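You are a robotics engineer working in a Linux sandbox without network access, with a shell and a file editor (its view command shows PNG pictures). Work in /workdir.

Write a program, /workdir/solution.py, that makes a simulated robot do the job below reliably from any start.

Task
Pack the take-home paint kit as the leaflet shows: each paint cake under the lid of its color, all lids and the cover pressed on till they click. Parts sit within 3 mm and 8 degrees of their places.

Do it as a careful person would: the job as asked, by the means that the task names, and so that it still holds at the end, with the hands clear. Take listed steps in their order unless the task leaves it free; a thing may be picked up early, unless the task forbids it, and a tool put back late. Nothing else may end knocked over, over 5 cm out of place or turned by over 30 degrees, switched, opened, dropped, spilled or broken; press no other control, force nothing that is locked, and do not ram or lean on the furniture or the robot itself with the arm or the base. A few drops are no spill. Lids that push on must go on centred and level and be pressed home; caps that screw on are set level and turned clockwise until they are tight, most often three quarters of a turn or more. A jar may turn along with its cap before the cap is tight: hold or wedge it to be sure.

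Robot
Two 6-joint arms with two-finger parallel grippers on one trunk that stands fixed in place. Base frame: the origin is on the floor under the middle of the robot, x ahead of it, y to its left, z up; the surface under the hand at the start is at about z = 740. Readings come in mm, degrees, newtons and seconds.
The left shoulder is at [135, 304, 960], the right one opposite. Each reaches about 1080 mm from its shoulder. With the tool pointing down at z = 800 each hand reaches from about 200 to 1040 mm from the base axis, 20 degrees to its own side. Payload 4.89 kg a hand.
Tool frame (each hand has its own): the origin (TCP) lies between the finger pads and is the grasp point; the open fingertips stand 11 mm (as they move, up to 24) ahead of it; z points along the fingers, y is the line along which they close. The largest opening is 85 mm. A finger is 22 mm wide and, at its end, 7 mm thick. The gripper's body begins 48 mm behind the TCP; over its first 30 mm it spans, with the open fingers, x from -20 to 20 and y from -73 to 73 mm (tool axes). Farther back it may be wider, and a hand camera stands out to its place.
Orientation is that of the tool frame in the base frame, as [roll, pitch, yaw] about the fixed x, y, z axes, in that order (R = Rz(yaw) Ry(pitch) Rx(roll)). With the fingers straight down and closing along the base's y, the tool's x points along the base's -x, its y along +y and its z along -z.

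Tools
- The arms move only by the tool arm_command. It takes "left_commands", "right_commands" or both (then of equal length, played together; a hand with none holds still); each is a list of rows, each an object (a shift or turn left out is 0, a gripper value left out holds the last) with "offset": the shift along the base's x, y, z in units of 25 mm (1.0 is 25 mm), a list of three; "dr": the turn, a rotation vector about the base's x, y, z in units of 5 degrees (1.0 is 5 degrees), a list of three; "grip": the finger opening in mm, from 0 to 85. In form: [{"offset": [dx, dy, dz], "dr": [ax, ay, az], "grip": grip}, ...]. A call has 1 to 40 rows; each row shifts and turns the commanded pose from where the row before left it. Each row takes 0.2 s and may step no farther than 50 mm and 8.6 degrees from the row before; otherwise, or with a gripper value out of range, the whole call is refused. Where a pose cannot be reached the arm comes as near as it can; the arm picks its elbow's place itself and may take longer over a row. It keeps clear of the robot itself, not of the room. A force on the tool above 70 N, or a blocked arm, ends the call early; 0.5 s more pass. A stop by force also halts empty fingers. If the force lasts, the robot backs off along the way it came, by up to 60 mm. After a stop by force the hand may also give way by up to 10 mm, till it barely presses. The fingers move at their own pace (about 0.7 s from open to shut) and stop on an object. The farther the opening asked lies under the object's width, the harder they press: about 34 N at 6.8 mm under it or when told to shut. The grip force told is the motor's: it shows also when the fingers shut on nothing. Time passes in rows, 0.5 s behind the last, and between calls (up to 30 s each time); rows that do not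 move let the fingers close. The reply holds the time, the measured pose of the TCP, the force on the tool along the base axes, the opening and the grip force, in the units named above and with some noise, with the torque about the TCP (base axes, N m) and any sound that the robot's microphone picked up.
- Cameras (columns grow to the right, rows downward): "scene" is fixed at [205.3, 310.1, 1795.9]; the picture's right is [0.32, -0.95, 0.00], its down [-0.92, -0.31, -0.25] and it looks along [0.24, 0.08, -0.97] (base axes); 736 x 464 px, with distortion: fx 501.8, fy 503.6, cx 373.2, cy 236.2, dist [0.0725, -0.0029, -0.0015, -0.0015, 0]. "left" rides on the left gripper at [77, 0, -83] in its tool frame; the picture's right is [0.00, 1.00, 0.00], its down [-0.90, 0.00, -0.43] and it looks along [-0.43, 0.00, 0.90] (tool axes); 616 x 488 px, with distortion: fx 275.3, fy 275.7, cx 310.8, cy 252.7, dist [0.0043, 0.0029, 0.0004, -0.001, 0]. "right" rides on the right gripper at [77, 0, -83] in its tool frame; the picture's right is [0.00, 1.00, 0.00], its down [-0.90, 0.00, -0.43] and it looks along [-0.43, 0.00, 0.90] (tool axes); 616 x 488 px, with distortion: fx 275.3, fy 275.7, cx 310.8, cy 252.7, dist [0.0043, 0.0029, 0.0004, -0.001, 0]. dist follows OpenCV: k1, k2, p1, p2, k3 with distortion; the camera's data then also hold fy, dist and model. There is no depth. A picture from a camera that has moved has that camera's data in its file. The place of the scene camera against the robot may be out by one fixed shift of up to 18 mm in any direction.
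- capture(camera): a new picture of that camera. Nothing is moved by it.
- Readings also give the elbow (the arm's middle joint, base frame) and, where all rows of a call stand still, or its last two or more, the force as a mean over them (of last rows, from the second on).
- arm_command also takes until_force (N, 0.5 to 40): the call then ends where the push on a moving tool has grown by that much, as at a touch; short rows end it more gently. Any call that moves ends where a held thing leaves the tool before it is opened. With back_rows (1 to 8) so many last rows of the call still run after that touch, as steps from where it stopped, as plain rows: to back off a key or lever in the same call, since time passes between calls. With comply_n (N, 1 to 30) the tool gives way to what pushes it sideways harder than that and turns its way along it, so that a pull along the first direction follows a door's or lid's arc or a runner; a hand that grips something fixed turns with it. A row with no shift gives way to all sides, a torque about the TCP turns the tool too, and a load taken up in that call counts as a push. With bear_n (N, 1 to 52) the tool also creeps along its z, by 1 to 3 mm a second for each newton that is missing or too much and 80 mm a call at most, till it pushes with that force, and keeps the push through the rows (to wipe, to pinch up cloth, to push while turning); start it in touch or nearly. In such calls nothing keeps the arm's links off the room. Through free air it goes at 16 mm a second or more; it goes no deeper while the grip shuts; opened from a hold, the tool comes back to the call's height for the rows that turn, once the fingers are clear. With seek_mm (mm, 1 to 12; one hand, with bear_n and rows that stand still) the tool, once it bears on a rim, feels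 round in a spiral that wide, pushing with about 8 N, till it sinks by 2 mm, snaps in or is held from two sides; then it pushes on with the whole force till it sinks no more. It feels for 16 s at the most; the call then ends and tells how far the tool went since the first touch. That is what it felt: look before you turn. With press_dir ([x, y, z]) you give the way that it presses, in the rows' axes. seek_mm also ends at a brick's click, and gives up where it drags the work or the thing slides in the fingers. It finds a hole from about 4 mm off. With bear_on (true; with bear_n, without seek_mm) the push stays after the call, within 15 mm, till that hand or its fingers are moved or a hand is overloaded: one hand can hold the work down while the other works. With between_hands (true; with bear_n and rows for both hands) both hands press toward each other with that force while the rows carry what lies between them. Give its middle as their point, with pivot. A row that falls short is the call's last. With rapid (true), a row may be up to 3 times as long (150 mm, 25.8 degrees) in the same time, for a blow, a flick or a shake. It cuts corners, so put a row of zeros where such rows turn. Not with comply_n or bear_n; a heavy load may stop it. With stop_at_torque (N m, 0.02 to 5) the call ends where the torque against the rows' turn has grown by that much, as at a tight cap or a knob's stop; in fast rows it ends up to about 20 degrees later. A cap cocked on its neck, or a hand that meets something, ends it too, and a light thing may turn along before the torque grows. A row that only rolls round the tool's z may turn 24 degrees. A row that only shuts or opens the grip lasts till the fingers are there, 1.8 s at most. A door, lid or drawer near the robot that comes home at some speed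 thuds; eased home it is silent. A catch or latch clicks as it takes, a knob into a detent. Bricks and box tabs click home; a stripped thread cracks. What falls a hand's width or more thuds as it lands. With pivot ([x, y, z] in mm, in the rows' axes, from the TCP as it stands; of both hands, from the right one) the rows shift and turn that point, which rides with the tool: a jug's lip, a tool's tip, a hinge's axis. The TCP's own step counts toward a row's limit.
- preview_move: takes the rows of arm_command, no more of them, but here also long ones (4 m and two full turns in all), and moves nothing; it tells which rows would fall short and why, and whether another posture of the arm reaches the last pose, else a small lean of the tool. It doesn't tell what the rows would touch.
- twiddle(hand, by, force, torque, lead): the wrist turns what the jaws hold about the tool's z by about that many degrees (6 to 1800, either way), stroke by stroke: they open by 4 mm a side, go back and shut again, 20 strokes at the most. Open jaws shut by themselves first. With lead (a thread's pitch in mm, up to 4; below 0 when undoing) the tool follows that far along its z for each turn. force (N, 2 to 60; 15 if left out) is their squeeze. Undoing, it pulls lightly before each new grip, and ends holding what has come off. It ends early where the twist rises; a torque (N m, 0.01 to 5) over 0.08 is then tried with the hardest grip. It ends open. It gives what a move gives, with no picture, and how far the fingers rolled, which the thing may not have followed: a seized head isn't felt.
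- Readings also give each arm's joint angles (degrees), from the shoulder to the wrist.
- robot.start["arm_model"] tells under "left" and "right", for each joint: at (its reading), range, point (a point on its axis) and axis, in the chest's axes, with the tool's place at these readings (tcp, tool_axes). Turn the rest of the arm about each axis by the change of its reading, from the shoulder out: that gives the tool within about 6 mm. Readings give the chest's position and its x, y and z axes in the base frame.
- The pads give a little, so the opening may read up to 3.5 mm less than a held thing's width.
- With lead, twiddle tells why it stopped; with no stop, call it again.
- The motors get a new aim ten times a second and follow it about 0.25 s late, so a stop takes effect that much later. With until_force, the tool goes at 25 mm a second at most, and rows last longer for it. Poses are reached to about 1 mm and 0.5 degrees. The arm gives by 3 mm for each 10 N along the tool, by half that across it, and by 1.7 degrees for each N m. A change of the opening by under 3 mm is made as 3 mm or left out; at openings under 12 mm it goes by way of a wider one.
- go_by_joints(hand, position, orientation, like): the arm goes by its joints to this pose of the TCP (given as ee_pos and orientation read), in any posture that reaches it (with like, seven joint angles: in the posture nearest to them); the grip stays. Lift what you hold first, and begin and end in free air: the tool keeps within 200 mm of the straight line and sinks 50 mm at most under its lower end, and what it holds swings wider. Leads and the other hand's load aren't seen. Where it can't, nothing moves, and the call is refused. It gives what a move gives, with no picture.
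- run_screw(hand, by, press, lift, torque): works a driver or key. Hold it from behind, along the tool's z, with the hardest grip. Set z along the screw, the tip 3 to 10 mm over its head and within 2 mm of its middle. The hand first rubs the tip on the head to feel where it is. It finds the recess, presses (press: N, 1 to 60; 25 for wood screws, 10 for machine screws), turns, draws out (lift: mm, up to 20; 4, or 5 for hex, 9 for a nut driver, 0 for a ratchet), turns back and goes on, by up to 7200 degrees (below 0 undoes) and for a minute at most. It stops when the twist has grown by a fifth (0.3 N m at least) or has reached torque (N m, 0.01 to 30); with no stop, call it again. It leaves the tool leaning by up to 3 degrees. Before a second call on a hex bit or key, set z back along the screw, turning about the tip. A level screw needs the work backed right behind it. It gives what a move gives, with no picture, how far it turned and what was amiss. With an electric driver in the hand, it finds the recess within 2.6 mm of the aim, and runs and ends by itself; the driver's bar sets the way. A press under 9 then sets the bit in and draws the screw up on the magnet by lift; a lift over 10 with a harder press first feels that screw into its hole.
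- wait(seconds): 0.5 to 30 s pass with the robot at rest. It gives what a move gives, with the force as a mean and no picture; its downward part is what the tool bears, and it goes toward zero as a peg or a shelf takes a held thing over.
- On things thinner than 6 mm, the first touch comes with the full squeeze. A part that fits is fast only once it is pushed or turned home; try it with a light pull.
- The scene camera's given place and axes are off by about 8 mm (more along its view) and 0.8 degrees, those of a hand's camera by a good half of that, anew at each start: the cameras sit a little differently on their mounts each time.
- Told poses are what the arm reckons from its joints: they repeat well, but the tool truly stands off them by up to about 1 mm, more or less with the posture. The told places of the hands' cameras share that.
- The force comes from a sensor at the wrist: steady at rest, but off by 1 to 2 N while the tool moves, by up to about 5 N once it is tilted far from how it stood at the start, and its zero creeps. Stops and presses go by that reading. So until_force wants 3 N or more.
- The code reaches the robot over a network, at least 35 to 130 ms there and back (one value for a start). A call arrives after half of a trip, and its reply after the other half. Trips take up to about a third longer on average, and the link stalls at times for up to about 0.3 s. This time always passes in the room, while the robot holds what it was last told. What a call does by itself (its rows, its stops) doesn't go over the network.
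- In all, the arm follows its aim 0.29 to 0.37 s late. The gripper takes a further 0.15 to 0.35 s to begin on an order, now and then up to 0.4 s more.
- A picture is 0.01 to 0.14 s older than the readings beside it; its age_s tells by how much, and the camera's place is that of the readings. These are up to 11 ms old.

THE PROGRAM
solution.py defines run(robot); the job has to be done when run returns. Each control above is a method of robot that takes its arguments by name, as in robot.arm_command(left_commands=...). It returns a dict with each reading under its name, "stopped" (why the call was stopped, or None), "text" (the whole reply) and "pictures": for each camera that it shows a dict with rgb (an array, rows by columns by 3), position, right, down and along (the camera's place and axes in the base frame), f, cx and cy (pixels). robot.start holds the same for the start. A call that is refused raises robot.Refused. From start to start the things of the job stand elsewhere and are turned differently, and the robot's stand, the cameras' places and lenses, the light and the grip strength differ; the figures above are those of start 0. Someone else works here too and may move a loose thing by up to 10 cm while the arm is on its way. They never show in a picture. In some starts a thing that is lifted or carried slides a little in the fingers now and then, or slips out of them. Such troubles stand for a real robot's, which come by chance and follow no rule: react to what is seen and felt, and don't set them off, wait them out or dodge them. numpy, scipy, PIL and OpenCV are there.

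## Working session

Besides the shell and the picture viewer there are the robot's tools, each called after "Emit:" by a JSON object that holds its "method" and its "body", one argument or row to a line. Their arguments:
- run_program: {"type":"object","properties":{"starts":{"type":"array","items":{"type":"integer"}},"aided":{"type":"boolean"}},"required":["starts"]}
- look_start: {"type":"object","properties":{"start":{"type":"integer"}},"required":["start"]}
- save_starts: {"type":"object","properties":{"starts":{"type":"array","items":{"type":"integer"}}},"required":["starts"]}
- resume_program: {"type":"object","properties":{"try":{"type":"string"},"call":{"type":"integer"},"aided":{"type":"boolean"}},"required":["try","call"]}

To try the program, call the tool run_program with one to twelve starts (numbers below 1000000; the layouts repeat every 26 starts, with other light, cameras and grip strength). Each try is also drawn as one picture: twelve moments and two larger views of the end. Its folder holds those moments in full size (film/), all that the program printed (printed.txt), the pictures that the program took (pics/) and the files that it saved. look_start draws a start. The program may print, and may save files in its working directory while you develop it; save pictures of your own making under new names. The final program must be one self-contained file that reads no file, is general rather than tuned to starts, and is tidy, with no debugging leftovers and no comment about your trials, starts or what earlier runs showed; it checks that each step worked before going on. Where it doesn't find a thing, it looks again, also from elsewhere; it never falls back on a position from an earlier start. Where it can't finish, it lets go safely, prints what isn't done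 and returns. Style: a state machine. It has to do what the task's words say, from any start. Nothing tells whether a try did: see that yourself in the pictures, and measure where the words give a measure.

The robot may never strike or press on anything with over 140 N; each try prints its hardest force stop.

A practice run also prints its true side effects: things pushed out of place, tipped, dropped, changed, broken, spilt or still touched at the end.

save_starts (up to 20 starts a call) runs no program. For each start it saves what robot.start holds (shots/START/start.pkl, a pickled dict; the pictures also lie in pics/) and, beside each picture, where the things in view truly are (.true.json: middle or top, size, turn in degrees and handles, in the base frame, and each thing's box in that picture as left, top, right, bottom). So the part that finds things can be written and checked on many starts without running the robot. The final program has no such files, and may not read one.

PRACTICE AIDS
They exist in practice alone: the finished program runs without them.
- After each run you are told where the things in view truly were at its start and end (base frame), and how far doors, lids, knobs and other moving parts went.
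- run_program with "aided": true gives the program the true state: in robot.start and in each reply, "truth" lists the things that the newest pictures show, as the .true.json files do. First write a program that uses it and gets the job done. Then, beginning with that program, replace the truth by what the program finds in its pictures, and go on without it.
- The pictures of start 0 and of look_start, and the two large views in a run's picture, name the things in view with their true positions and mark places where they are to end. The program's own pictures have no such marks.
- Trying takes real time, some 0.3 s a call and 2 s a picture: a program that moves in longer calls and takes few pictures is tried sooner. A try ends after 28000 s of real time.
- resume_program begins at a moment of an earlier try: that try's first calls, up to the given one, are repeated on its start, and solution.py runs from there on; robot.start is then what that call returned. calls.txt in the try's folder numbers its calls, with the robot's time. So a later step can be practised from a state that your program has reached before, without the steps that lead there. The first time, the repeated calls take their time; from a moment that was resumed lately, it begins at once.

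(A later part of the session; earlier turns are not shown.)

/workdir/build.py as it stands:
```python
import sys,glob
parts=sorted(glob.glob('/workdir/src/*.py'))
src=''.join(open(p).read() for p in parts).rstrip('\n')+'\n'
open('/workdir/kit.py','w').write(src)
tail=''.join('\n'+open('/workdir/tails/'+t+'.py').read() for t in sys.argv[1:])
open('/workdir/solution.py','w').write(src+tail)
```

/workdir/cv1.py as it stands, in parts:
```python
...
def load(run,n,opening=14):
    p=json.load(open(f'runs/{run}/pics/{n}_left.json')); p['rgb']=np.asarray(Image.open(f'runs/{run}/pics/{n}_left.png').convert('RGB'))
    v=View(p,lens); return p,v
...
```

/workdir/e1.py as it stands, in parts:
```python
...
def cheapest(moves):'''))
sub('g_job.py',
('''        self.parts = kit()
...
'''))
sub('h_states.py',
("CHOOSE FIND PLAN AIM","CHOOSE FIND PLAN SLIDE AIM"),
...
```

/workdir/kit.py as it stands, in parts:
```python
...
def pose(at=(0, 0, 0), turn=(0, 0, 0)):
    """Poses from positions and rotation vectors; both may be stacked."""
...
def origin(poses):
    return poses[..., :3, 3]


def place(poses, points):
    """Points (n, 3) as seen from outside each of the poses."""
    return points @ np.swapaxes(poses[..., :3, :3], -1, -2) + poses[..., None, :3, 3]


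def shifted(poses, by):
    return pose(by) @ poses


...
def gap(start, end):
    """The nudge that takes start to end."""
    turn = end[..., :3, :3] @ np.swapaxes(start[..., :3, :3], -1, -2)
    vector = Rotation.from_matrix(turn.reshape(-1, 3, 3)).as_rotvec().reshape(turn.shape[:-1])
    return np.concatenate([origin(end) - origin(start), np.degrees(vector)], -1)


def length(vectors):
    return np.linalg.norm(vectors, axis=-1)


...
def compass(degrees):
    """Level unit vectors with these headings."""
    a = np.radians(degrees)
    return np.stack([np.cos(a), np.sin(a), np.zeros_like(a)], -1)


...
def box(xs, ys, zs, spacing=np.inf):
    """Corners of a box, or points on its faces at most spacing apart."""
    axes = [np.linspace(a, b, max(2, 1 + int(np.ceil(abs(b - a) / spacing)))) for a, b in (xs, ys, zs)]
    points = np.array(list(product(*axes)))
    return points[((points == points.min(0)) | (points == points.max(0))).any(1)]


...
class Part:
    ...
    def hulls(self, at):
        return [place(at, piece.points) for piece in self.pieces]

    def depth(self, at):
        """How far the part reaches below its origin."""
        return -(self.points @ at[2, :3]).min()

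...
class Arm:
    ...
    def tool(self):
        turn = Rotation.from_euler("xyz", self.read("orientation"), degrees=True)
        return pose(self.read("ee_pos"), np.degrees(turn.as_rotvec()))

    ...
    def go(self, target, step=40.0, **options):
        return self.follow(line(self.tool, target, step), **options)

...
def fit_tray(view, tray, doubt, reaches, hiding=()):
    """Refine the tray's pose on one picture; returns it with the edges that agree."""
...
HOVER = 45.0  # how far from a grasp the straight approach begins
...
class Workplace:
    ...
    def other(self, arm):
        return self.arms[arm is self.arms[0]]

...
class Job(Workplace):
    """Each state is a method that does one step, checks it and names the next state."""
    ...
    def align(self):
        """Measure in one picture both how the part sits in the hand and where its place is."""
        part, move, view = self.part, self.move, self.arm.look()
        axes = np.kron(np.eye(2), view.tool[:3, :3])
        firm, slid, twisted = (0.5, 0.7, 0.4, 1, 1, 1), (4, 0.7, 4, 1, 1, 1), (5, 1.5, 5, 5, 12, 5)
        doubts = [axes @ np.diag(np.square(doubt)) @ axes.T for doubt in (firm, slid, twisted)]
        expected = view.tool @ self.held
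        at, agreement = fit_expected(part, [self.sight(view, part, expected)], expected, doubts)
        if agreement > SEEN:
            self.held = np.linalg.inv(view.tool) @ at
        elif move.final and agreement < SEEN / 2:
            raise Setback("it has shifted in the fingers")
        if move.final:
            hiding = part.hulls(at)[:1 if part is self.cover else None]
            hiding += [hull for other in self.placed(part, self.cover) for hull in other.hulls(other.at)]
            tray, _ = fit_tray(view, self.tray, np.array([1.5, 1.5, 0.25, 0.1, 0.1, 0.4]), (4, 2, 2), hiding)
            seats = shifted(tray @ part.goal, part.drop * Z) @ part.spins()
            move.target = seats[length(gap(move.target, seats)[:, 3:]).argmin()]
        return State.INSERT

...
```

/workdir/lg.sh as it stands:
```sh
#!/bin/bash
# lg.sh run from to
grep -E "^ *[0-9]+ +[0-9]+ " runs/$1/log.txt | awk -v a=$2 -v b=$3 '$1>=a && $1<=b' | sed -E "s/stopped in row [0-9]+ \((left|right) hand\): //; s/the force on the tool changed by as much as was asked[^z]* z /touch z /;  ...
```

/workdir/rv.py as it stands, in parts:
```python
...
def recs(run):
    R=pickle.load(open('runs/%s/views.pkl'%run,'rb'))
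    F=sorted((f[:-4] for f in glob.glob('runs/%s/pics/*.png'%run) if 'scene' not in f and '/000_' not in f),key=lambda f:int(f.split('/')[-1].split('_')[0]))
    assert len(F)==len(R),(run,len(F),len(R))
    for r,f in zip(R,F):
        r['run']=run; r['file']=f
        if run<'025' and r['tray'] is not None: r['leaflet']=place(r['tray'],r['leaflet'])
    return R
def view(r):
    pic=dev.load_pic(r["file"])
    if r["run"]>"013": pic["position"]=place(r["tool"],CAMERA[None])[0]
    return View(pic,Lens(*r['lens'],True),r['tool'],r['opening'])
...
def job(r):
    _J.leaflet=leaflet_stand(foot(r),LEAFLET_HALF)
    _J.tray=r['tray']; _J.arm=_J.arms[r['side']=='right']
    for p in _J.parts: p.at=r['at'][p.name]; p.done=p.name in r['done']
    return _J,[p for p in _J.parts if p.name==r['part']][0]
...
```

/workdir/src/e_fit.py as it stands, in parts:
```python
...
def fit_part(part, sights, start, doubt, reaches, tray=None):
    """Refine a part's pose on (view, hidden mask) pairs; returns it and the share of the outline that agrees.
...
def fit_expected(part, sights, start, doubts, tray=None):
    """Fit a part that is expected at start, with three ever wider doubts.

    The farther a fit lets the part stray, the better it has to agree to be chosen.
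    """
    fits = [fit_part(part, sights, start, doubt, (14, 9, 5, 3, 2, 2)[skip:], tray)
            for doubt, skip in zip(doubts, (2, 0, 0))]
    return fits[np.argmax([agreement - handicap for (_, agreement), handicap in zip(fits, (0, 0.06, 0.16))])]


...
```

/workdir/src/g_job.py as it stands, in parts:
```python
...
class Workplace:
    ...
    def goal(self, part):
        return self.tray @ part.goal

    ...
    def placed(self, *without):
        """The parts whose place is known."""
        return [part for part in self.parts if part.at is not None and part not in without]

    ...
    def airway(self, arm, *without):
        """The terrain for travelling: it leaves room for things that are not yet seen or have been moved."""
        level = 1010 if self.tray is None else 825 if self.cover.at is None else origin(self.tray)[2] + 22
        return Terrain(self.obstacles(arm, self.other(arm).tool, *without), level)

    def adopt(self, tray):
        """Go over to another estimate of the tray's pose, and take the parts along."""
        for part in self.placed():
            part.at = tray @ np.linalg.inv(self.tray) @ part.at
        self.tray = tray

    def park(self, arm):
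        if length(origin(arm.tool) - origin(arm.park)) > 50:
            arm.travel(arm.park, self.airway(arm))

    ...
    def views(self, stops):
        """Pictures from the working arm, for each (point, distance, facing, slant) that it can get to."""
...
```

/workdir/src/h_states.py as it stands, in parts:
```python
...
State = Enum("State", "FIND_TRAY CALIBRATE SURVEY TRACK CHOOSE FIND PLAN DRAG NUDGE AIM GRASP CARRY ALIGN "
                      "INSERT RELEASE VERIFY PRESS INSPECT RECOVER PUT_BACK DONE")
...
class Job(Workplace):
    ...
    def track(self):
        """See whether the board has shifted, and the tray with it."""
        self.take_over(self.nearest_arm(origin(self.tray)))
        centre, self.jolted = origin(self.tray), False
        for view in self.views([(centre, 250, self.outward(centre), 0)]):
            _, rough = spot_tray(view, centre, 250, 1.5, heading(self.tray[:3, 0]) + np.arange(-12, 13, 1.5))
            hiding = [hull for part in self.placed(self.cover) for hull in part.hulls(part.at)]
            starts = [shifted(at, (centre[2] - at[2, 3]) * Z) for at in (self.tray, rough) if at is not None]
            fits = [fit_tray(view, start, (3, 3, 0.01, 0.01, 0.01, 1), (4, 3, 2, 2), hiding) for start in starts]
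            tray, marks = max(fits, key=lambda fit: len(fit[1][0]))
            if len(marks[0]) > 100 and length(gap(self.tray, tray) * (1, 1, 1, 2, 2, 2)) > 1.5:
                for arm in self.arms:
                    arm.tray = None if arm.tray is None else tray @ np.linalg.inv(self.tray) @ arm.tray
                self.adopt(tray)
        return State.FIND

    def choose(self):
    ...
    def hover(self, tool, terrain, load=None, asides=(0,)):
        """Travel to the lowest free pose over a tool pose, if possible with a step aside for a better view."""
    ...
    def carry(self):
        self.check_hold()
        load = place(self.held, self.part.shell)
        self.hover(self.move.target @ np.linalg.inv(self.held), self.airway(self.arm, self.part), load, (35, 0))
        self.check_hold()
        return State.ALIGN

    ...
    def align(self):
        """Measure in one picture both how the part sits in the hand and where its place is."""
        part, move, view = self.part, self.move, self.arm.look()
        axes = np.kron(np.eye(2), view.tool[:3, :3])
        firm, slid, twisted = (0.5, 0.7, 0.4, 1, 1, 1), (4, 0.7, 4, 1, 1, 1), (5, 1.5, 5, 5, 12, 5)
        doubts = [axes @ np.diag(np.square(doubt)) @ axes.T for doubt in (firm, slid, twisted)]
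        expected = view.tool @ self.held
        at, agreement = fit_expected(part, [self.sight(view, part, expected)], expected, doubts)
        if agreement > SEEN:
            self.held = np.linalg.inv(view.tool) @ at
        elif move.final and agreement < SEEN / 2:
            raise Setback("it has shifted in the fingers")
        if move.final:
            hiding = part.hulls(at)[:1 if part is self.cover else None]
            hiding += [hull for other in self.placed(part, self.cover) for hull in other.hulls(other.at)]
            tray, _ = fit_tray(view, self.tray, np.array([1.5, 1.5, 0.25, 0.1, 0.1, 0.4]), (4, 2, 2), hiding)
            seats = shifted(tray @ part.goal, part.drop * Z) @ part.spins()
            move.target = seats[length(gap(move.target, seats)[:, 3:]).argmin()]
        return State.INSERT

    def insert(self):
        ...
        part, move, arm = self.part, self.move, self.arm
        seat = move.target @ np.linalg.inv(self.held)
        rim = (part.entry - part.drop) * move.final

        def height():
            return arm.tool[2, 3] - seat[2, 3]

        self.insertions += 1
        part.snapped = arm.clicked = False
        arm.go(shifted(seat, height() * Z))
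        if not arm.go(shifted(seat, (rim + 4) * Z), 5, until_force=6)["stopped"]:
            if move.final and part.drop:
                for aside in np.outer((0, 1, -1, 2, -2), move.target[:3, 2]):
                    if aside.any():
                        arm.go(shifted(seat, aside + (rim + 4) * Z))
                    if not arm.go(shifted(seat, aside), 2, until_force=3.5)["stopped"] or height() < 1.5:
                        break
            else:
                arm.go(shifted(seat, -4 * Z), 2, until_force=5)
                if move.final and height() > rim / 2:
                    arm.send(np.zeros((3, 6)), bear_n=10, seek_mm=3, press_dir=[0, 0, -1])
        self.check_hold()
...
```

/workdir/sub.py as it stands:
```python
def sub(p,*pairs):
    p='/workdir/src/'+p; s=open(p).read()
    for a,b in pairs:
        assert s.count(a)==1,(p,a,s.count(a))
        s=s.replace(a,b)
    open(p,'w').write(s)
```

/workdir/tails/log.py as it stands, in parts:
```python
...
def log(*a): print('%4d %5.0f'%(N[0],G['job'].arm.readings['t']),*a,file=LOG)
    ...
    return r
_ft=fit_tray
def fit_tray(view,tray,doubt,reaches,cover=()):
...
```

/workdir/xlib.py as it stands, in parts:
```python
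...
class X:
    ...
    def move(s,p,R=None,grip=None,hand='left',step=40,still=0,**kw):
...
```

View /workdir/v/dauber.png

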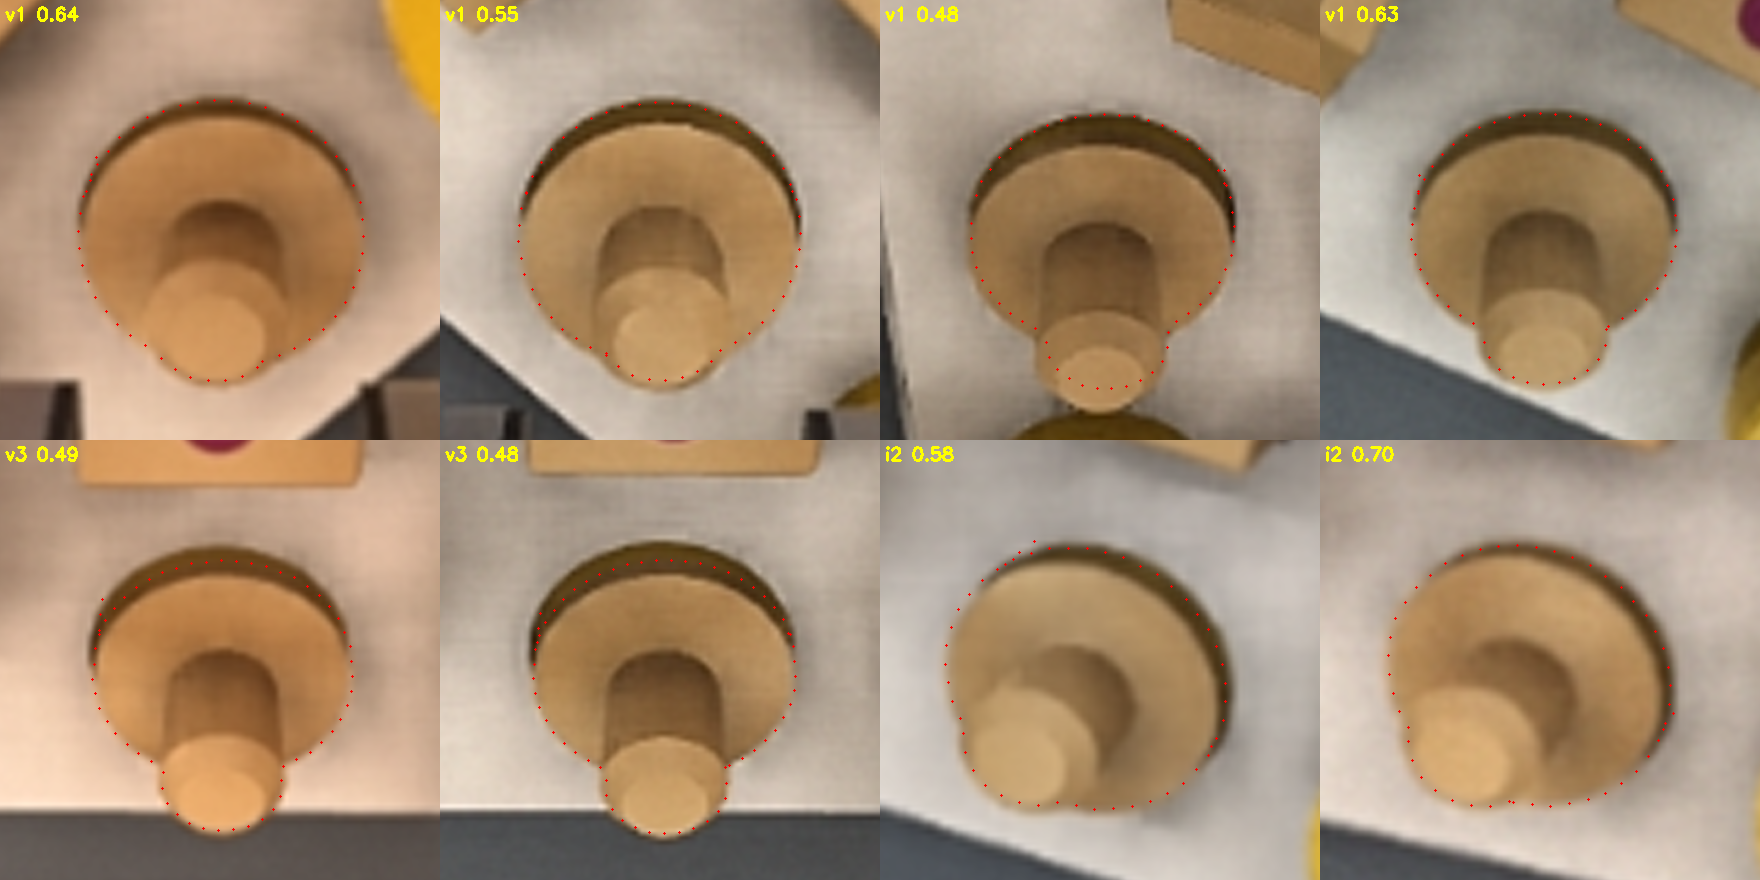

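View /workdir/v/brush.png

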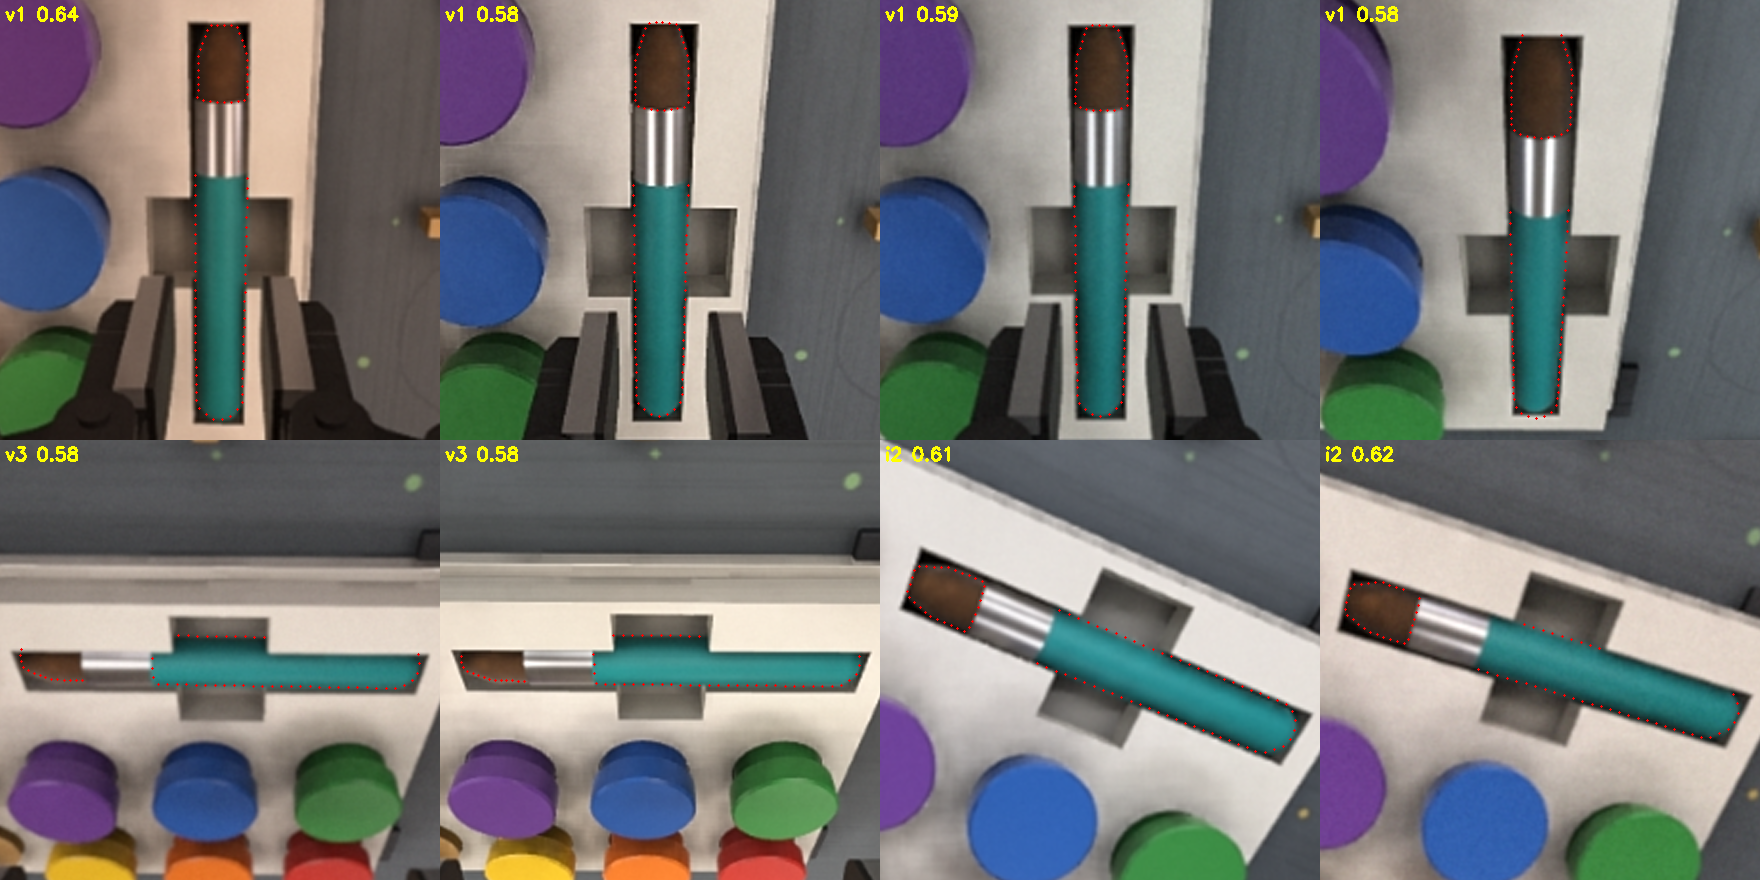

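```bash
cd /workdir && cat > vf5.py <<'E'
import pickle,numpy as np,collections
np.set_printoptions(suppress=True,precision=2,linewidth=200)
D=pickle.load(open('vf.pkl','rb'))
def ok(F,m,least):
    f,s,t=F
    r=t if t[0]>max(f[0]+.16,s[0]+.1) else s if s[0]>f[0]+m else f
    return r[0]>least and r[1]<3 and r[2]<8
Q=collections.defaultdict(list)
for r in D: Q[r['name'].split()[-1]].append((r['A'][0][0],r['A'][1][0]-r['A'][0][0]))
for k,v in Q.items(): v=np.array(v); print(k,len(v),'firm low',np.sort(v[:,0])[:6],'slid gain top',np.sort(v[:,1])[-5:])
for m,least in ((.06,.3),(.15,.3),(.2,.3),(.22,.38),(.25,.38)):
    print(m,least,dict(collections.Counter((r['name'].split()[-1]+r['state'][0]+str(r['nv'])) for r in D if not ok(r['A'],m,least))))
for r in D:
    if not ok(r['A'],.22,.38): print(r['run'][:3],r['run'][9:],r['n'],r['name'],r['state'][0],r['nv'],r['truth'] and r['truth'][1],[round(float(f[0]),2) for f in r['A']],r['A'][1][3].round(1))
E
python vf5.py | cut -c1-230 | head -50
```

```text
cake 421 firm low [0.53 0.57 0.57 0.59 0.59 0.59] slid gain top [0.13 0.15 0.17 0.18 0.2 ]
lid 590 firm low [0.04 0.12 0.24 0.25 0.26 0.36] slid gain top [0.14 0.18 0.23 0.27 0.34]
house 89 firm low [0.38 0.39 0.46 0.5  0.57 0.59] slid gain top [0.09 0.1  0.1  0.11 0.11]
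stamp 87 firm low [0.14 0.24 0.35 0.69 0.73 0.74] slid gain top [0.03 0.04 0.06 0.06 0.12]
dauber 128 firm low [0.38 0.4  0.41 0.42 0.42 0.43] slid gain top [0.15 0.17 0.18 0.19 0.19]
stick 97 firm low [0.41 0.43 0.43 0.44 0.46 0.47] slid gain top [0.08 0.08 0.08 0.1  0.13]
brush 108 firm low [0.48 0.5  0.5  0.5  0.51 0.53] slid gain top [0.1  0.11 0.12 0.12 0.17]
0.06 0.3 {'dauberv1': 42, 'brushi2': 8, 'stickv1': 12, 'brushv1': 16, 'cakev1': 34, 'lidv1': 7, 'lidi2': 1, 'sticki2': 1, 'housev1': 2, 'housei2': 1, 'lidv3': 1, 'stampv1': 1, 'stampv3': 1, 'dauberv3': 1}
0.15 0.3 {'stickv1': 2, 'brushv1': 2, 'dauberv1': 6, 'cakev1': 3, 'lidv1': 3, 'lidi2': 2, 'lidv3': 1, 'stampv1': 1, 'stampv3': 1}
0.2 0.3 {'stickv1': 2, 'dauberv1': 1, 'lidv1': 2, 'lidi2': 2, 'cakev1': 1, 'lidv3': 1, 'stampv1': 1, 'stampv3': 1, 'brushv1': 1}
0.22 0.38 {'stickv1': 2, 'dauberv1': 1, 'lidi2': 3, 'lidv1': 2, 'stampv1': 2, 'lidv3': 1, 'stampv3': 1, 'brushv1': 1}
0.25 0.38 {'stickv1': 2, 'dauberv1': 1, 'lidi2': 3, 'lidv1': 2, 'stampv1': 2, 'lidv3': 1, 'stampv3': 1, 'brushv1': 1}
019 13 337 stick v 1 18 [0.56, 0.58, 0.51] [-0.7  0.5  1.8]
019 14 340 dauber v 1 8 [0.44, 0.42, 0.63] [-2.2 -0.2  2.1]
019 18 366 stick v 1 12 [0.56, 0.61, 0.55] [4.8 2.3 3.4]
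020 15 371 green lid i 2 0 [0.36, 0.33, 0.32] [ 0.3  0.5 -0. ]
020 19 352 orange lid v 1 0 [0.53, 0.57, 0.75] [ 4.4  2.4 -1.1]
020 20 384 green lid i 2 0 [0.12, 0.0, 0.0] [-0.7 -0.5 -0.1]
020 20 384 red lid i 2 0 [0.25, 0.32, 0.33] [-0.3 -0.1 -0.3]
024 32 319 stamp v 1 0 [0.35, 0.37, 0.32] [ 0.1 -1.3 -0.4]
027 72 350 red lid v 1 34 [0.24, 0.32, 0.69] [ 0.5 -2.4  1. ]
027 72 356 red lid v 3 34 [0.04, 0.38, 0.75] [-14.6  -1.   -0.4]
027 72 492 stamp v 1 31 [0.24, 0.3, 0.79] [-1.7 -2.1  1.9]
027 72 498 stamp v 3 31 [0.14, 0.25, 0.27] [-3.3 -3.9 -0.4]
027 74 477 brush v 1 162 [0.55, 0.65, 0.64] [0.5 1.9 2. ]
```

```bash
cd /workdir && python - <<'E'
from sub import sub
sub('e_fit.py',('''    The farther a fit lets the part stray, the better it has to agree to be chosen.
    """
    fits = [fit_part(part, sights, start, doubt, (14, 9, 5, 3, 2, 2)[skip:], tray)
            for doubt, skip in zip(doubts, (2, 0, 0))]
    return fits[np.argmax([agreement - handicap for (_, agreement), handicap in zip(fits, (0, 0.06, 0.16))])]
''','''    A fit that lets the part stray has to agree better to be chosen; in the tray
    much better, as the dark rim of an opening makes the part in it look raised.
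    """
    firm, slid, twisted = (fit_part(part, sights, start, doubt, (14, 9, 5, 3, 2, 2)[skip:], tray)
                           for doubt, skip in zip(doubts, (2, 0, 0)))
    if twisted[1] > max(firm[1] + 0.16, slid[1] + 0.1):
        return twisted
    return slid if slid[1] > firm[1] + (0.06 if tray is None else 0.2) else firm
'''))
sub('g_job.py',('''    def park(self, arm):
''','''    def retrack(self, view, guesses, hiding):
        """Go along with the tray if a picture shows that it has shifted to near one of the guesses."""
        fits = [fit_tray(view, start, (3, 3, 0.01, 0.01, 0.01, 1), (4, 3, 2, 2), hiding)
                for start in [self.tray, *guesses]]
        tray, marks = max(fits, key=lambda fit: len(fit[1][0]))
        clear = len(marks[0]) > min(100, 30 + 1.5 * len(fits[0][1][0]))
        if clear and length(gap(self.tray, tray) * (1, 1, 1, 2, 2, 2)) > 1.5:
            for arm in self.arms:
                arm.tray = None if arm.tray is None else tray @ np.linalg.inv(self.tray) @ arm.tray
            self.adopt(tray)

    def park(self, arm):
'''))
sub('h_states.py',('''            hiding = [hull for part in self.placed(self.cover) for hull in part.hulls(part.at)]
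            starts = [shifted(at, (centre[2] - at[2, 3]) * Z) for at in (self.tray, rough) if at is not None]
            fits = [fit_tray(view, start, (3, 3, 0.01, 0.01, 0.01, 1), (4, 3, 2, 2), hiding) for start in starts]
            tray, marks = max(fits, key=lambda fit: len(fit[1][0]))
            if len(marks[0]) > 100 and length(gap(self.tray, tray) * (1, 1, 1, 2, 2, 2)) > 1.5:
                for arm in self.arms:
                    arm.tray = None if arm.tray is None else tray @ np.linalg.inv(self.tray) @ arm.tray
                self.adopt(tray)
        return State.FIND
''','''            guesses = [] if rough is None else [shifted(rough, (centre[2] - rough[2, 3]) * Z)]
            self.retrack(view, guesses, [hull for part in self.placed(self.cover) for hull in part.hulls(part.at)])
        return State.FIND
'''),
('''        load = place(self.held, self.part.shell)
        self.hover(self.move.target @ np.linalg.inv(self.held), self.airway(self.arm, self.part), load, (35, 0))
''','''        tool = self.move.target @ np.linalg.inv(self.held)
        sag = 10 * (self.part is self.cover)  # its rim sweeps over all the parts, and it may slide down
        load = place(self.held, self.part.shell) - sag * tool[2, :3]
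        self.hover(tool, self.airway(self.arm, self.part), load, (35, 0))
'''),
('''            tray, _ = fit_tray(view, self.tray, np.array([1.5, 1.5, 0.25, 0.1, 0.1, 0.4]), (4, 2, 2), hiding)
''','''            if self.insertions:  # the board may have been pushed
                self.retrack(view, self.tray @ pose(list(product(range(-18, 19, 6), range(-18, 19, 6), [0]))), hiding)
            tray, _ = fit_tray(view, self.tray, np.array([1.5, 1.5, 0.25, 0.1, 0.1, 0.4]), (4, 2, 2), hiding)
'''),
('''        part.snapped = arm.clicked = False
        arm.go(shifted(seat, height() * Z))
''','''        part.snapped = arm.clicked = False
        low = HOVER - height() + part.depth(arm.tool @ self.held) - part.depth(move.target)
        if low > 3:  # it has slid down in the fingers
            arm.go(shifted(arm.tool, low * Z))
        arm.go(shifted(seat, height() * Z))
'''))
E
python build.py
cat > rt.py <<'E'
from rv import *
import sys,time
from multiprocessing import Pool
def one(run):
    out=[]
    try: R=recs(run)
    except AssertionError: return out
    for r in R:
        if r['state']!='align' or (hash(r['n'])%3 and ('cake' in r['part'] or 'lid' in r['part'])): continue
        J,p=job(r); v=view(r); at=v.tool@r['held']
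        if length((origin(at)-origin(J.goal(p)))[:2])>45: continue
        rng=np.random.default_rng(r['n']); t0=J.tray.copy(); res=[]
        for moved in (0,1):
            J,p=job(r)
            for a in J.arms: a.tray=None
            if moved: J.adopt(t0@pose(rng.uniform(4,17)*compass(rng.uniform(0,360)),rng.normal()*.4*Z))
            hiding=p.hulls(at)[:1 if p is J.cover else None]+[h for o in J.placed(p,J.cover) for h in o.hulls(o.at)]
            t=time.process_time()
            J.retrack(v,J.tray@pose(list(product(range(-18,19,6),range(-18,19,6),[0]))),hiding)
            res.append(length(origin(J.tray-t0)))
        out.append((run,r['n'],p.name.split()[-1],*res,time.process_time()-t))
    return out
if __name__=='__main__':
    runs=sorted(f.split('/')[1] for f in glob.glob('runs/*/views.pkl') if f[5:8]>='030')
    with Pool(2) as P: out=sum(P.map(one,runs,1),[])
    for name in dict.fromkeys(o[2] for o in out):
        A=np.array([o[3:] for o in out if o[2]==name]); print(name,len(A),'unmoved: changed',(A[:,0]>0).sum(),'max %.1f'%A[:,0].max(),'moved: found',(A[:,1]<3).sum(),'max %.1f'%A[:,1].max(),'t %.1f'%A[:,2].mean())
E
time OMP_NUM_THREADS=1 OPENBLAS_NUM_THREADS=1 python rt.py
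```

```text
cake 29 unmoved: changed 0 max 0.0 moved: found 28 max 7.5 t 1.3
lid 25 unmoved: changed 0 max 0.0 moved: found 22 max 8.9 t 1.2
house 14 unmoved: changed 0 max 0.0 moved: found 14 max 1.2 t 1.2
stamp 16 unmoved: changed 0 max 0.0 moved: found 15 max 5.8 t 1.2
dauber 14 unmoved: changed 2 max 2.0 moved: found 14 max 2.0 t 1.2
stick 14 unmoved: changed 0 max 0.0 moved: found 9 max 14.1 t 1.1
brush 15 unmoved: changed 0 max 0.0 moved: found 8 max 15.3 t 1.2
cover 14 unmoved: changed 0 max 0.0 moved: found 10 max 13.7 t 1.2
real	2m57.196s
user	5m37.215s
sys	0m0.238s
```

```bash
cd /workdir && sed -i 's/hiding=p.hulls(at)\[:1 if p is J.cover else None\]+.*/hiding=p.hulls(at)[:1 if p is J.cover else None]/' rt.py && time OMP_NUM_THREADS=1 OPENBLAS_NUM_THREADS=1 python rt.py
```

```text
cake 29 unmoved: changed 0 max 0.0 moved: found 29 max 1.2 t 1.2
lid 25 unmoved: changed 0 max 0.0 moved: found 23 max 8.9 t 1.1
house 14 unmoved: changed 0 max 0.0 moved: found 14 max 1.2 t 1.1
stamp 16 unmoved: changed 0 max 0.0 moved: found 15 max 5.8 t 1.1
dauber 14 unmoved: changed 2 max 2.0 moved: found 14 max 2.0 t 1.1
stick 14 unmoved: changed 0 max 0.0 moved: found 11 max 6.7 t 1.0
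brush 15 unmoved: changed 0 max 0.0 moved: found 13 max 7.4 t 1.1
cover 14 unmoved: changed 0 max 0.0 moved: found 14 max 1.4 t 1.0
real	2m38.063s
user	5m3.966s
sys	0m0.182s
```

```bash
cd /workdir && python - <<'E'
from sub import sub
sub('h_states.py',('''            hiding += [hull for other in self.placed(part, self.cover) for hull in other.hulls(other.at)]
            if self.insertions:  # the board may have been pushed
                self.retrack(view, self.tray @ pose(list(product(range(-18, 19, 6), range(-18, 19, 6), [0]))), hiding)
''','''            if self.insertions:  # the board may have been pushed
                self.retrack(view, self.tray @ pose(box((-18, 18), (-18, 18), (0, 0), 6)[::2]), hiding)
            hiding += [hull for other in self.placed(part, self.cover) for hull in other.hulls(other.at)]
'''))
E
python build.py && python - <<'E'
from kit import *
P=box((-18, 18), (-18, 18), (0, 0), 6)[::2]; print(len(P),len(np.unique(P,axis=0)))
E
cat > tails/fool.py <<'E'
# practice only: wrong beliefs about the tray and the held part, to try the retries
_grasp=Job.grasp
def grasp(j):
    r=_grasp(j)
    if j.part.name in FOOL and j.move.final and j.part.name not in G.setdefault('fooled',set()):
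        G['fooled'].add(j.part.name); rng=np.random.default_rng(int(j.arm.readings['t']*10))
        if j.part is j.cover: j.held=j.arm.tool@j.held; j.held=np.linalg.inv(j.arm.tool)@shifted(j.held,8*Z)
        d=rng.uniform(6,15)*compass(rng.uniform(0,360)); new=shifted(j.tray,d); log('FOOL',j.part.name,d)
        for a in j.arms: a.tray=None if a.tray is None else shifted(a.tray,d)
        j.adopt(new); j.move.target=shifted(j.move.target,d)
    return r
Job.grasp=grasp
FOOL=('red cake','blue lid','stamp','stick','brush','cover')
E
sed -i "s/^_ft=fit_tray/_ft=fit_tray; _rt=Workplace.retrack\ndef _retrack(j,*a):\n    s,G['state'],t=G['state'],'retrack',j.tray; _rt(j,*a); G['state']=s; log('     retrack',gap(t,j.tray))\nWorkplace.retrack=_retrack/" tails/log.py; python build.py log fool
```

```text
49 49
```

Emit:
{"method": "run_program", "body": {
  "starts": [115,108,123,126],
  "aided": true
}}

```text
start 115: the program ran to its end; ended at 1293 s after 716 calls; force stops 0; side effects: none; picture: runs/033_start115/film.png
truly, at the start (base frame, mm): paint cake middle [607.0, 197.0, 756.0], turned -133.0 degrees; paint cake middle [416.0, -124.0, 766.0], turned 113.0 degrees; paint cake middle [668.0, -233.0, 766.0], turned 70.0 degrees; paint cake middle [473.0, -248.0, 759.0], turned -124.0 degrees; paint cake middle [668.0, -73.0, 766.0], turned -135.0 degrees; paint cake middle [613.0, -5.0, 766.0], turned 42.0 degrees; paint dauber middle [597.0, -110.0, 771.0], turned -107.0 degrees; flower stamp middle [822.0, -49.0, 768.0], turned 19.0 degrees; wooden house middle [810.0, 287.0, 772.0], turned -135.0 degrees; kit brush middle [689.0, 152.0, 765.0], turned -135.0 degrees; paste stick middle [943.0, 422.0, 762.0], turned -150.0 degrees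; paint lid middle [576.0, 97.0, 757.0], turned 88.0 degrees; paint lid middle [584.0, -250.0, 757.0], turned 107.0 degrees; paint lid middle [458.0, -177.0, 757.0], turned -27.0 degrees; paint lid middle [408.0, -51.0, 754.0], turned -58.0 degrees; paint lid middle [499.0, -134.0, 757.0], turned -63.0 degrees
truly, at the end (base frame, mm): paint cake middle [871.0, 89.0, 771.0], turned 78.0 degrees; paint cake middle [836.0, 54.0, 771.0], turned 122.0 degrees; paint cake middle [837.0, 124.0, 771.0], turned 11.0 degrees; paint cake middle [802.0, 90.0, 771.0], turned -149.0 degrees; paint cake middle [768.0, 55.0, 771.0], turned 13.0 degrees; paint dauber middle [767.0, -16.0, 776.0], turned -77.0 degrees; flower stamp middle [732.0, 21.0, 773.0], turned 135.0 degrees; wooden house middle [723.0, -24.0, 777.0], turned 135.0 degrees; kit brush middle [773.0, 128.0, 765.0], turned -135.0 degrees; paste stick middle [693.0, 49.0, 768.0], turned -135.0 degrees; paint lid middle [871.0, 89.0, 783.0], turned 52.0 degrees; paint lid middle [836.0, 54.0, 783.0], turned 107.0 degrees; paint lid middle [801.0, 20.0, 783.0], turned -49.0 degrees; paint lid middle [837.0, 124.0, 783.0], turned 171.0 degrees; paint lid middle [802.0, 90.0, 783.0], turned -3.0 degrees; paint lid middle [768.0, 55.0, 783.0], turned 81.0 degrees
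Stopped at the cover: it does not sit right. Not done: cover.
t 1293 real 3303 55 aim yellow cake: it is not where it was; seek red cake; 115 stuck red cake; seek blue lid; 199 stuck blue lid; seek blue lid; seek house; seek stamp; 324 stuck stamp; seek stamp; 371 stuck stick; 395 stuck brush; seek cover; 447 verify cover: it does not sit right; seek cover; 477 press cover: it did not click; seek cover; 507 press cover: it did not click; seek cover; 537 press cover: it did not click; seek cover; 567 press cover: it did not click; seek cover; 597 press cover: it did not click; 626 press cover: it did not click; seek cover; 656 press cover: it did not click; seek cover; 686 press cover: it did not click; seek cover; 715 verify cover: it does not sit right

start 108: the program ran to its end; ended at 1000 s after 510 calls; force stops 0; side effects: none; picture: runs/033_start108/film.png
truly, at the start (base frame, mm): paint cake middle [821.0, -88.0, 766.0], turned -5.0 degrees; paint cake middle [930.0, -103.0, 766.0], turned -52.0 degrees; paint cake middle [765.0, -77.0, 766.0], turned 105.0 degrees; paint cake middle [836.0, -281.0, 766.0], turned 119.0 degrees; paint cake middle [965.0, 13.0, 766.0], turned 15.0 degrees; paint cake middle [733.0, -255.0, 766.0], turned 10.0 degrees; paint dauber middle [821.0, -211.0, 771.0], turned -116.0 degrees; flower stamp middle [906.0, -375.0, 754.0], turned 133.0 degrees; wooden house middle [720.0, 275.0, 772.0], turned -90.0 degrees; kit brush middle [909.0, 271.0, 759.0], turned 143.0 degrees; paste stick middle [735.0, 478.0, 762.0], turned 15.0 degrees; paint lid middle [983.0, -270.0, 757.0], turned -149.0 degrees; paint lid middle [674.0, -223.0, 754.0], turned 31.0 degrees; paint lid middle [865.0, -149.0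, 757.0], turned -176.0 degrees; paint lid middle [727.0, -132.0, 757.0], turned -14.0 degrees; paint lid middle [908.0, -270.0, 757.0], turned 58.0 degrees
truly, at the end (base frame, mm): paint cake middle [901.0, 180.0, 771.0], turned -5.0 degrees; paint cake middle [902.0, 131.0, 771.0], turned -90.0 degrees; paint cake middle [902.0, 83.0, 771.0], turned 123.0 degrees; paint cake middle [851.0, 180.0, 771.0], turned 177.0 degrees; paint cake middle [852.0, 132.0, 771.0], turned -3.0 degrees; paint cake middle [852.0, 83.0, 771.0], turned 31.0 degrees; paint dauber middle [903.0, 33.0, 776.0], turned -123.0 degrees; flower stamp middle [853.0, 34.0, 773.0], turned 0.0 degrees; wooden house middle [878.0, -4.0, 777.0], turned 0.0 degrees; kit brush middle [805.0, 137.0, 765.0], turned -90.0 degrees; paste stick middle [805.0, 27.0, 767.0], turned -90.0 degrees; paint lid middle [901.0, 180.0, 783.0], turned -164.0 degrees; paint lid middle [902.0, 131.0, 783.0], turned -92.0 degrees; paint lid middle [902.0, 83.0, 783.0], turned -159.0 degrees; paint lid middle [851.0, 180.0, 783.0], turned -30.0 degrees; paint lid middle [852.0, 132.0, 783.0], turned 109.0 degrees
The paint kit is packed.
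t 1000 real 2309 83 grasp red cake: the fingers did not close on it; seek red cake; 113 stuck red cake; seek blue lid; 191 stuck blue lid; seek green lid; 279 carry red lid: SLIP; seek red lid; seek house; seek stamp; 363 verify stamp: it does not sit right; 412 stuck stick; 440 stuck brush; seek cover; 482 verify cover: it does not sit right

start 123: the program ran to its end; ended at 941 s after 520 calls; force stops 0; side effects: none; picture: runs/033_start123/film.png
truly, at the start (base frame, mm): paint cake middle [585.0, -187.0, 766.0], turned 22.0 degrees; paint cake middle [915.0, 36.0, 766.0], turned -70.0 degrees; paint cake middle [536.0, 33.0, 766.0], turned -148.0 degrees; paint cake middle [665.0, 144.0, 766.0], turned 47.0 degrees; paint cake middle [692.0, 218.0, 766.0], turned -94.0 degrees; paint cake middle [501.0, -169.0, 756.0], turned -41.0 degrees; paint dauber middle [715.0, -155.0, 771.0], turned 78.0 degrees; flower stamp middle [535.0, -73.0, 768.0], turned 140.0 degrees; wooden house middle [880.0, 357.0, 772.0], turned -135.0 degrees; kit brush middle [760.0, 223.0, 765.0], turned -135.0 degrees; paste stick middle [1006.0, 486.0, 762.0], turned -73.0 degrees; paint lid middle [593.0, -56.0, 757.0], turned -106.0 degrees; paint lid middle [600.0, 93.0, 757.0], turned -114.0 degrees; paint lid middle [668.0, 46.0, 757.0], turned 42.0 degrees; paint lid middle [655.0, -202.0, 757.0], turned -159.0 degrees; paint lid middle [429.0, -31.0, 752.0], turned 175.0 degrees
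truly, at the end (base frame, mm): paint cake middle [943.0, 162.0, 771.0], turned 60.0 degrees; paint cake middle [907.0, 197.0, 771.0], turned 59.0 degrees; paint cake middle [873.0, 162.0, 771.0], turned -77.0 degrees; paint dauber middle [838.0, 58.0, 776.0], turned 97.0 degrees; flower stamp middle [803.0, 92.0, 773.0], turned -135.0 degrees; wooden house middle [794.0, 49.0, 777.0], turned 136.0 degrees; kit brush middle [843.0, 200.0, 765.0], turned -135.0 degrees; paste stick middle [764.0, 121.0, 767.0], turned -135.0 degrees; paint lid middle [943.0, 162.0, 783.0], turned -74.0 degrees; paint lid middle [908.0, 127.0, 783.0], turned -93.0 degrees; paint lid middle [873.0, 92.0, 783.0], turned -34.0 degrees; paint lid middle [907.0, 197.0, 783.0], turned 151.0 degrees; paint lid middle [873.0, 162.0, 783.0], turned -6.0 degrees; paint lid middle [838.0, 128.0, 783.0], turned 69.0 degrees; case cover middle [848.0, 134.0, 791.0], turned -135.0 degrees
The paint kit is packed.
t 941 real 2258 seek red cake; 91 stuck red cake; 152 carry purple lid: SLIP; seek blue lid; 211 verify blue lid: it does not sit right; seek blue lid; seek green lid; seek stamp; 363 stuck stamp; seek stamp; 410 stuck stick; 443 stuck brush; seek cover; 491 verify cover: it does not sit right; seek cover

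start 126: the program ran to its end; ended at 834 s after 473 calls; force stops 0; side effects: none; picture: runs/033_start126/film.png
truly, at the start (base frame, mm): paint cake middle [715.0, 258.0, 766.0], turned -43.0 degrees; paint cake middle [596.0, 165.0, 766.0], turned -38.0 degrees; paint cake middle [546.0, -99.0, 766.0], turned -10.0 degrees; paint cake middle [448.0, -102.0, 756.0], turned -48.0 degrees; paint cake middle [627.0, -153.0, 766.0], turned 138.0 degrees; paint cake middle [474.0, 71.0, 766.0], turned -56.0 degrees; paint dauber middle [439.0, -13.0, 771.0], turned 130.0 degrees; flower stamp middle [525.0, -181.0, 754.0], turned 91.0 degrees; wooden house middle [845.0, 393.0, 772.0], turned -135.0 degrees; kit brush middle [610.0, 323.0, 747.0], turned 50.0 degrees; paste stick middle [948.0, 547.0, 762.0], turned -121.0 degrees; paint lid middle [614.0, -64.0, 757.0], turned 137.0 degrees; paint lid middle [616.0, 23.0, 757.0], turned -127.0 degrees; paint lid middle [672.0, -25.0, 757.0], turned 41.0 degrees; paint lid middle [553.0, 86.0, 757.0], turned -135.0 degrees; paint lid middle [568.0, -25.0, 757.0], turned -165.0 degrees
truly, at the end (base frame, mm): paint cake middle [907.0, 199.0, 771.0], turned -34.0 degrees; paint cake middle [873.0, 164.0, 771.0], turned -22.0 degrees; paint cake middle [839.0, 129.0, 771.0], turned 17.0 degrees; paint cake middle [872.0, 234.0, 771.0], turned -174.0 degrees; paint cake middle [838.0, 199.0, 771.0], turned 173.0 degrees; paint cake middle [803.0, 164.0, 771.0], turned -48.0 degrees; paint dauber middle [804.0, 95.0, 776.0], turned 163.0 degrees; flower stamp middle [768.0, 130.0, 773.0], turned 135.0 degrees; wooden house middle [759.0, 87.0, 777.0], turned 135.0 degrees; kit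 brush middle [808.0, 236.0, 765.0], turned -135.0 degrees; paste stick middle [731.0, 158.0, 767.0], turned -135.0 degrees; paint lid middle [907.0, 199.0, 783.0], turned 170.0 degrees; paint lid middle [873.0, 164.0, 783.0], turned -96.0 degrees; paint lid middle [839.0, 129.0, 783.0], turned 73.0 degrees; paint lid middle [872.0, 234.0, 783.0], turned -103.0 degrees; paint lid middle [838.0, 199.0, 783.0], turned -76.0 degrees
The paint kit is packed.
t 834 real 2036 seek red cake; 91 stuck red cake; seek green cake; 177 carry blue lid: SLIP; 327 verify stamp: it does not sit right; 375 stuck stick; 408 stuck brush; 459 stuck cover
```

```bash
cd /workdir && cp solution_plain_031.py solution.py; ./lg.sh 033_start115 404 512 | grep -v -E "fit (purple|blue|green|yellow|orange|red) lid" | cut -c1-150
```

```text
 404 734 insert brush -> RELEASE rest [0.4 0.6 0.7 -0.4 0.1 0.2]
 407 737 fit brush 0.59* 0.63 0.64 [0.2 -0.1 0.3 0.6 -0.6 -0.1]
 407 737 verify brush -> CHOOSE at [771.5 130.1 765.1] tilt 90 TRUE d=[-0.5 1.1 1.1] tilt 0
 409 740 retrack [0. 0. 0. 0. 0. 0.]
 409 740 track cover -> FIND [776.6 64.7 770.3] -44.9
 415 748 fit house 0.74* 0.74 0.74 [-0.1 0.2 0. 0.2 -0.5 0.1]
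 415 748 fit stamp 0.80* 0.81 0.81 [0.2 0.3 0.1 0.2 -0.5 0.1]
 415 748 fit dauber 0.65* 0.65 0.67 [0.9 1.1 0.1 -1.1 -0.7 -0.]
 415 748 fit stick 0.55* 0.55 0.56 [0.3 0.5 0.4 1.5 -1.6 -0.3]
 415 748 fit brush 0.59* 0.63 0.64 [-0.1 -0.3 1.1 0.5 -0.4 0.]
 415 748 inspect cover -> CHOOSE 
 421 764 drag cover -> CHOOSE 
 427 774 locate cover 0.87 [1032.8 256.6 809.3] tilt 0
 427 774 find cover -> PLAN at [1032.8 256.6 809.3] tilt 0 
 427 774 plan cover -> AIM l 5.2 w14 tilt 30/30 inc 0 open 17/9 el 40/72
 429 779 aim 0.85 [-0.2 0.3 -0. 0. -0. -0.]
 429 779 aim cover -> GRASP at [1032.6 256.9 809.3] tilt 0 
 432 784 grasp cover -> CARRY opening 14.0
 432 784 FOOL cover [-5.4 3.9 0.]
 434 787 fit cover 0.13 0.67* 0.71 [4.2 0. 7.1 0.2 -0.5 0.3]
 434 787 tray 16 [0.3 1.6 0. 0. -0. -0.]
 437 791 {uf: 5} touch z 844.7 F [-2.7, 0.3, -2.3] 
 438 792 {'bear_n': 10, 'seek_mm': 3} it sank and bears again, or is held from two sides z 838.7 F [-3.0, 1.1, -0.3] 
 438 802 insert cover -> RELEASE rest [0.2 1.7 4.8 -2.8 -3.1 0.5]
 441 804 fit cover 0.48 0.78* 0.85 [1.3 1.5 4.5 -0.6 -1.7 0.4]
 447 814 fit cover 0.79* 0.83 0.84 [1.3 2.6 5. -2.3 -2.4 0.3]
 447 814 !! verify cover Setback('it does not sit right')
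 448 816 recover cover -> FIND 
 450 821 retrack [0. 0. 0. 0. 0. 0.]
 450 821 track cover -> FIND [771.1 68.5 770.3] -44.9
 456 829 locate cover 0.72 [772.5 71.4 821.] tilt 7
 456 829 find cover -> PLAN at [772.5 71.4 821.] tilt 6 
 456 829 plan cover -> AIM l 3.3 w70 tilt 6/0 inc 0 open 15/9 el 71/63
 458 835 aim 0.81 [-0.1 0.6 0.3 1. 1. -0.1]
 458 835 aim cover -> GRASP at [772.4 72. 821.3] tilt 5 
 461 841 grasp cover -> CARRY opening 70.0
 463 843 fit cover 0.84* 0.85 0.85 [0.1 0.1 0.2 0.1 -0.5 -0.2]
 463 843 tray 33 [0.7 3.3 0. -0. -0. -0.1]
 466 846 {uf: 5} touch z 837.1 F [-0.3, -0.1, -1.4] 
 467 848 {'bear_n': 10, 'seek_mm': 3} it sank and bears again, or is held from two sides z 829.7 F [-1.8, -2.5, 1.0] 
 467 852 insert cover -> RELEASE rest [-0.5 1.9 5.7 -1. -1. 0.5]
 470 855 fit cover 0.75* 0.79 0.83 [0.7 -1.2 0.7 0. -0.2 0.1]
 470 855 verify cover -> PRESS at [771.8 71.8 815.3] tilt 0 
 473 858 {uf: 4} touch z 854.3 F [0.1, 0.5, 0.0] 
 474 859 {'bear_n': 35} None z 854.1 F [-8.8, 4.3, 31.2] 
 475 860 {'bear_n': 43} None z 854.0 F [-11.7, 5.2, 42.5] 
 476 862 {'bear_n': 51} None z 853.9 F [-11.7, 4.5, 51.3] 
 477 864 !! press cover Setback('it did not click')
 478 866 recover cover -> FIND 
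 480 867 retrack [0. 0. 0. 0. 0. 0.]
 480 867 track cover -> FIND [771.1 68.5 770.3] -44.9
 486 875 locate cover 0.71 [770.1 70.4 820.9] tilt 5
 486 875 find cover -> PLAN at [771.9 72.3 821.] tilt 5 
 486 875 plan cover -> AIM l 3.2 w70 tilt 5/0 inc 0 open 15/9 el 71/65
 488 881 aim 0.85 [-0.2 0.8 0.1 0. -0.1 -0.1]
 488 881 aim cover -> GRASP at [771.7 73. 821.1] tilt 5 
 491 887 grasp cover -> CARRY opening 70.0
 493 889 fit cover 0.85* 0.85 0.86 [0.1 0.1 0.2 -0. -0.3 -0.2]
 493 889 tray 39 [0.7 3. 0.8 -0. -0. -0.]
 496 893 {uf: 5} touch z 835.1 F [-0.5, -0.3, -1.9] 
 497 894 {'bear_n': 10, 'seek_mm': 3} it sank and bears again, or is held from two sides z 828.8 F [-0.2, 0.3, -1.7] 
 497 904 insert cover -> RELEASE rest [-2.4 -1. 4.5 -0.8 -0.9 0.3]
 500 907 fit cover 0.77* 0.80 0.86 [0.3 -1.4 0.4 -0.4 0.1 -0.2]
 500 907 verify cover -> PRESS at [771.8 71.6 816.1] tilt 0 
 503 910 {uf: 4} touch z 855.3 F [-0.6, -0.1, 0.7] 
 504 911 {'bear_n': 35} None z 854.9 F [-6.4, 2.8, 30.9] 
 505 912 {'bear_n': 43} None z 854.9 F [-8.6, 3.7, 41.9] 
 506 913 {'bear_n': 51} None z 854.8 F [-8.6, 2.4, 49.9] 
 507 916 !! press cover Setback('it did not click')
 508 917 recover cover -> FIND 
 510 918 retrack [0. 0. 0. 0. 0. 0.]
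 510 918 track cover -> FIND [771.1 68.5 770.3] -44.9
```

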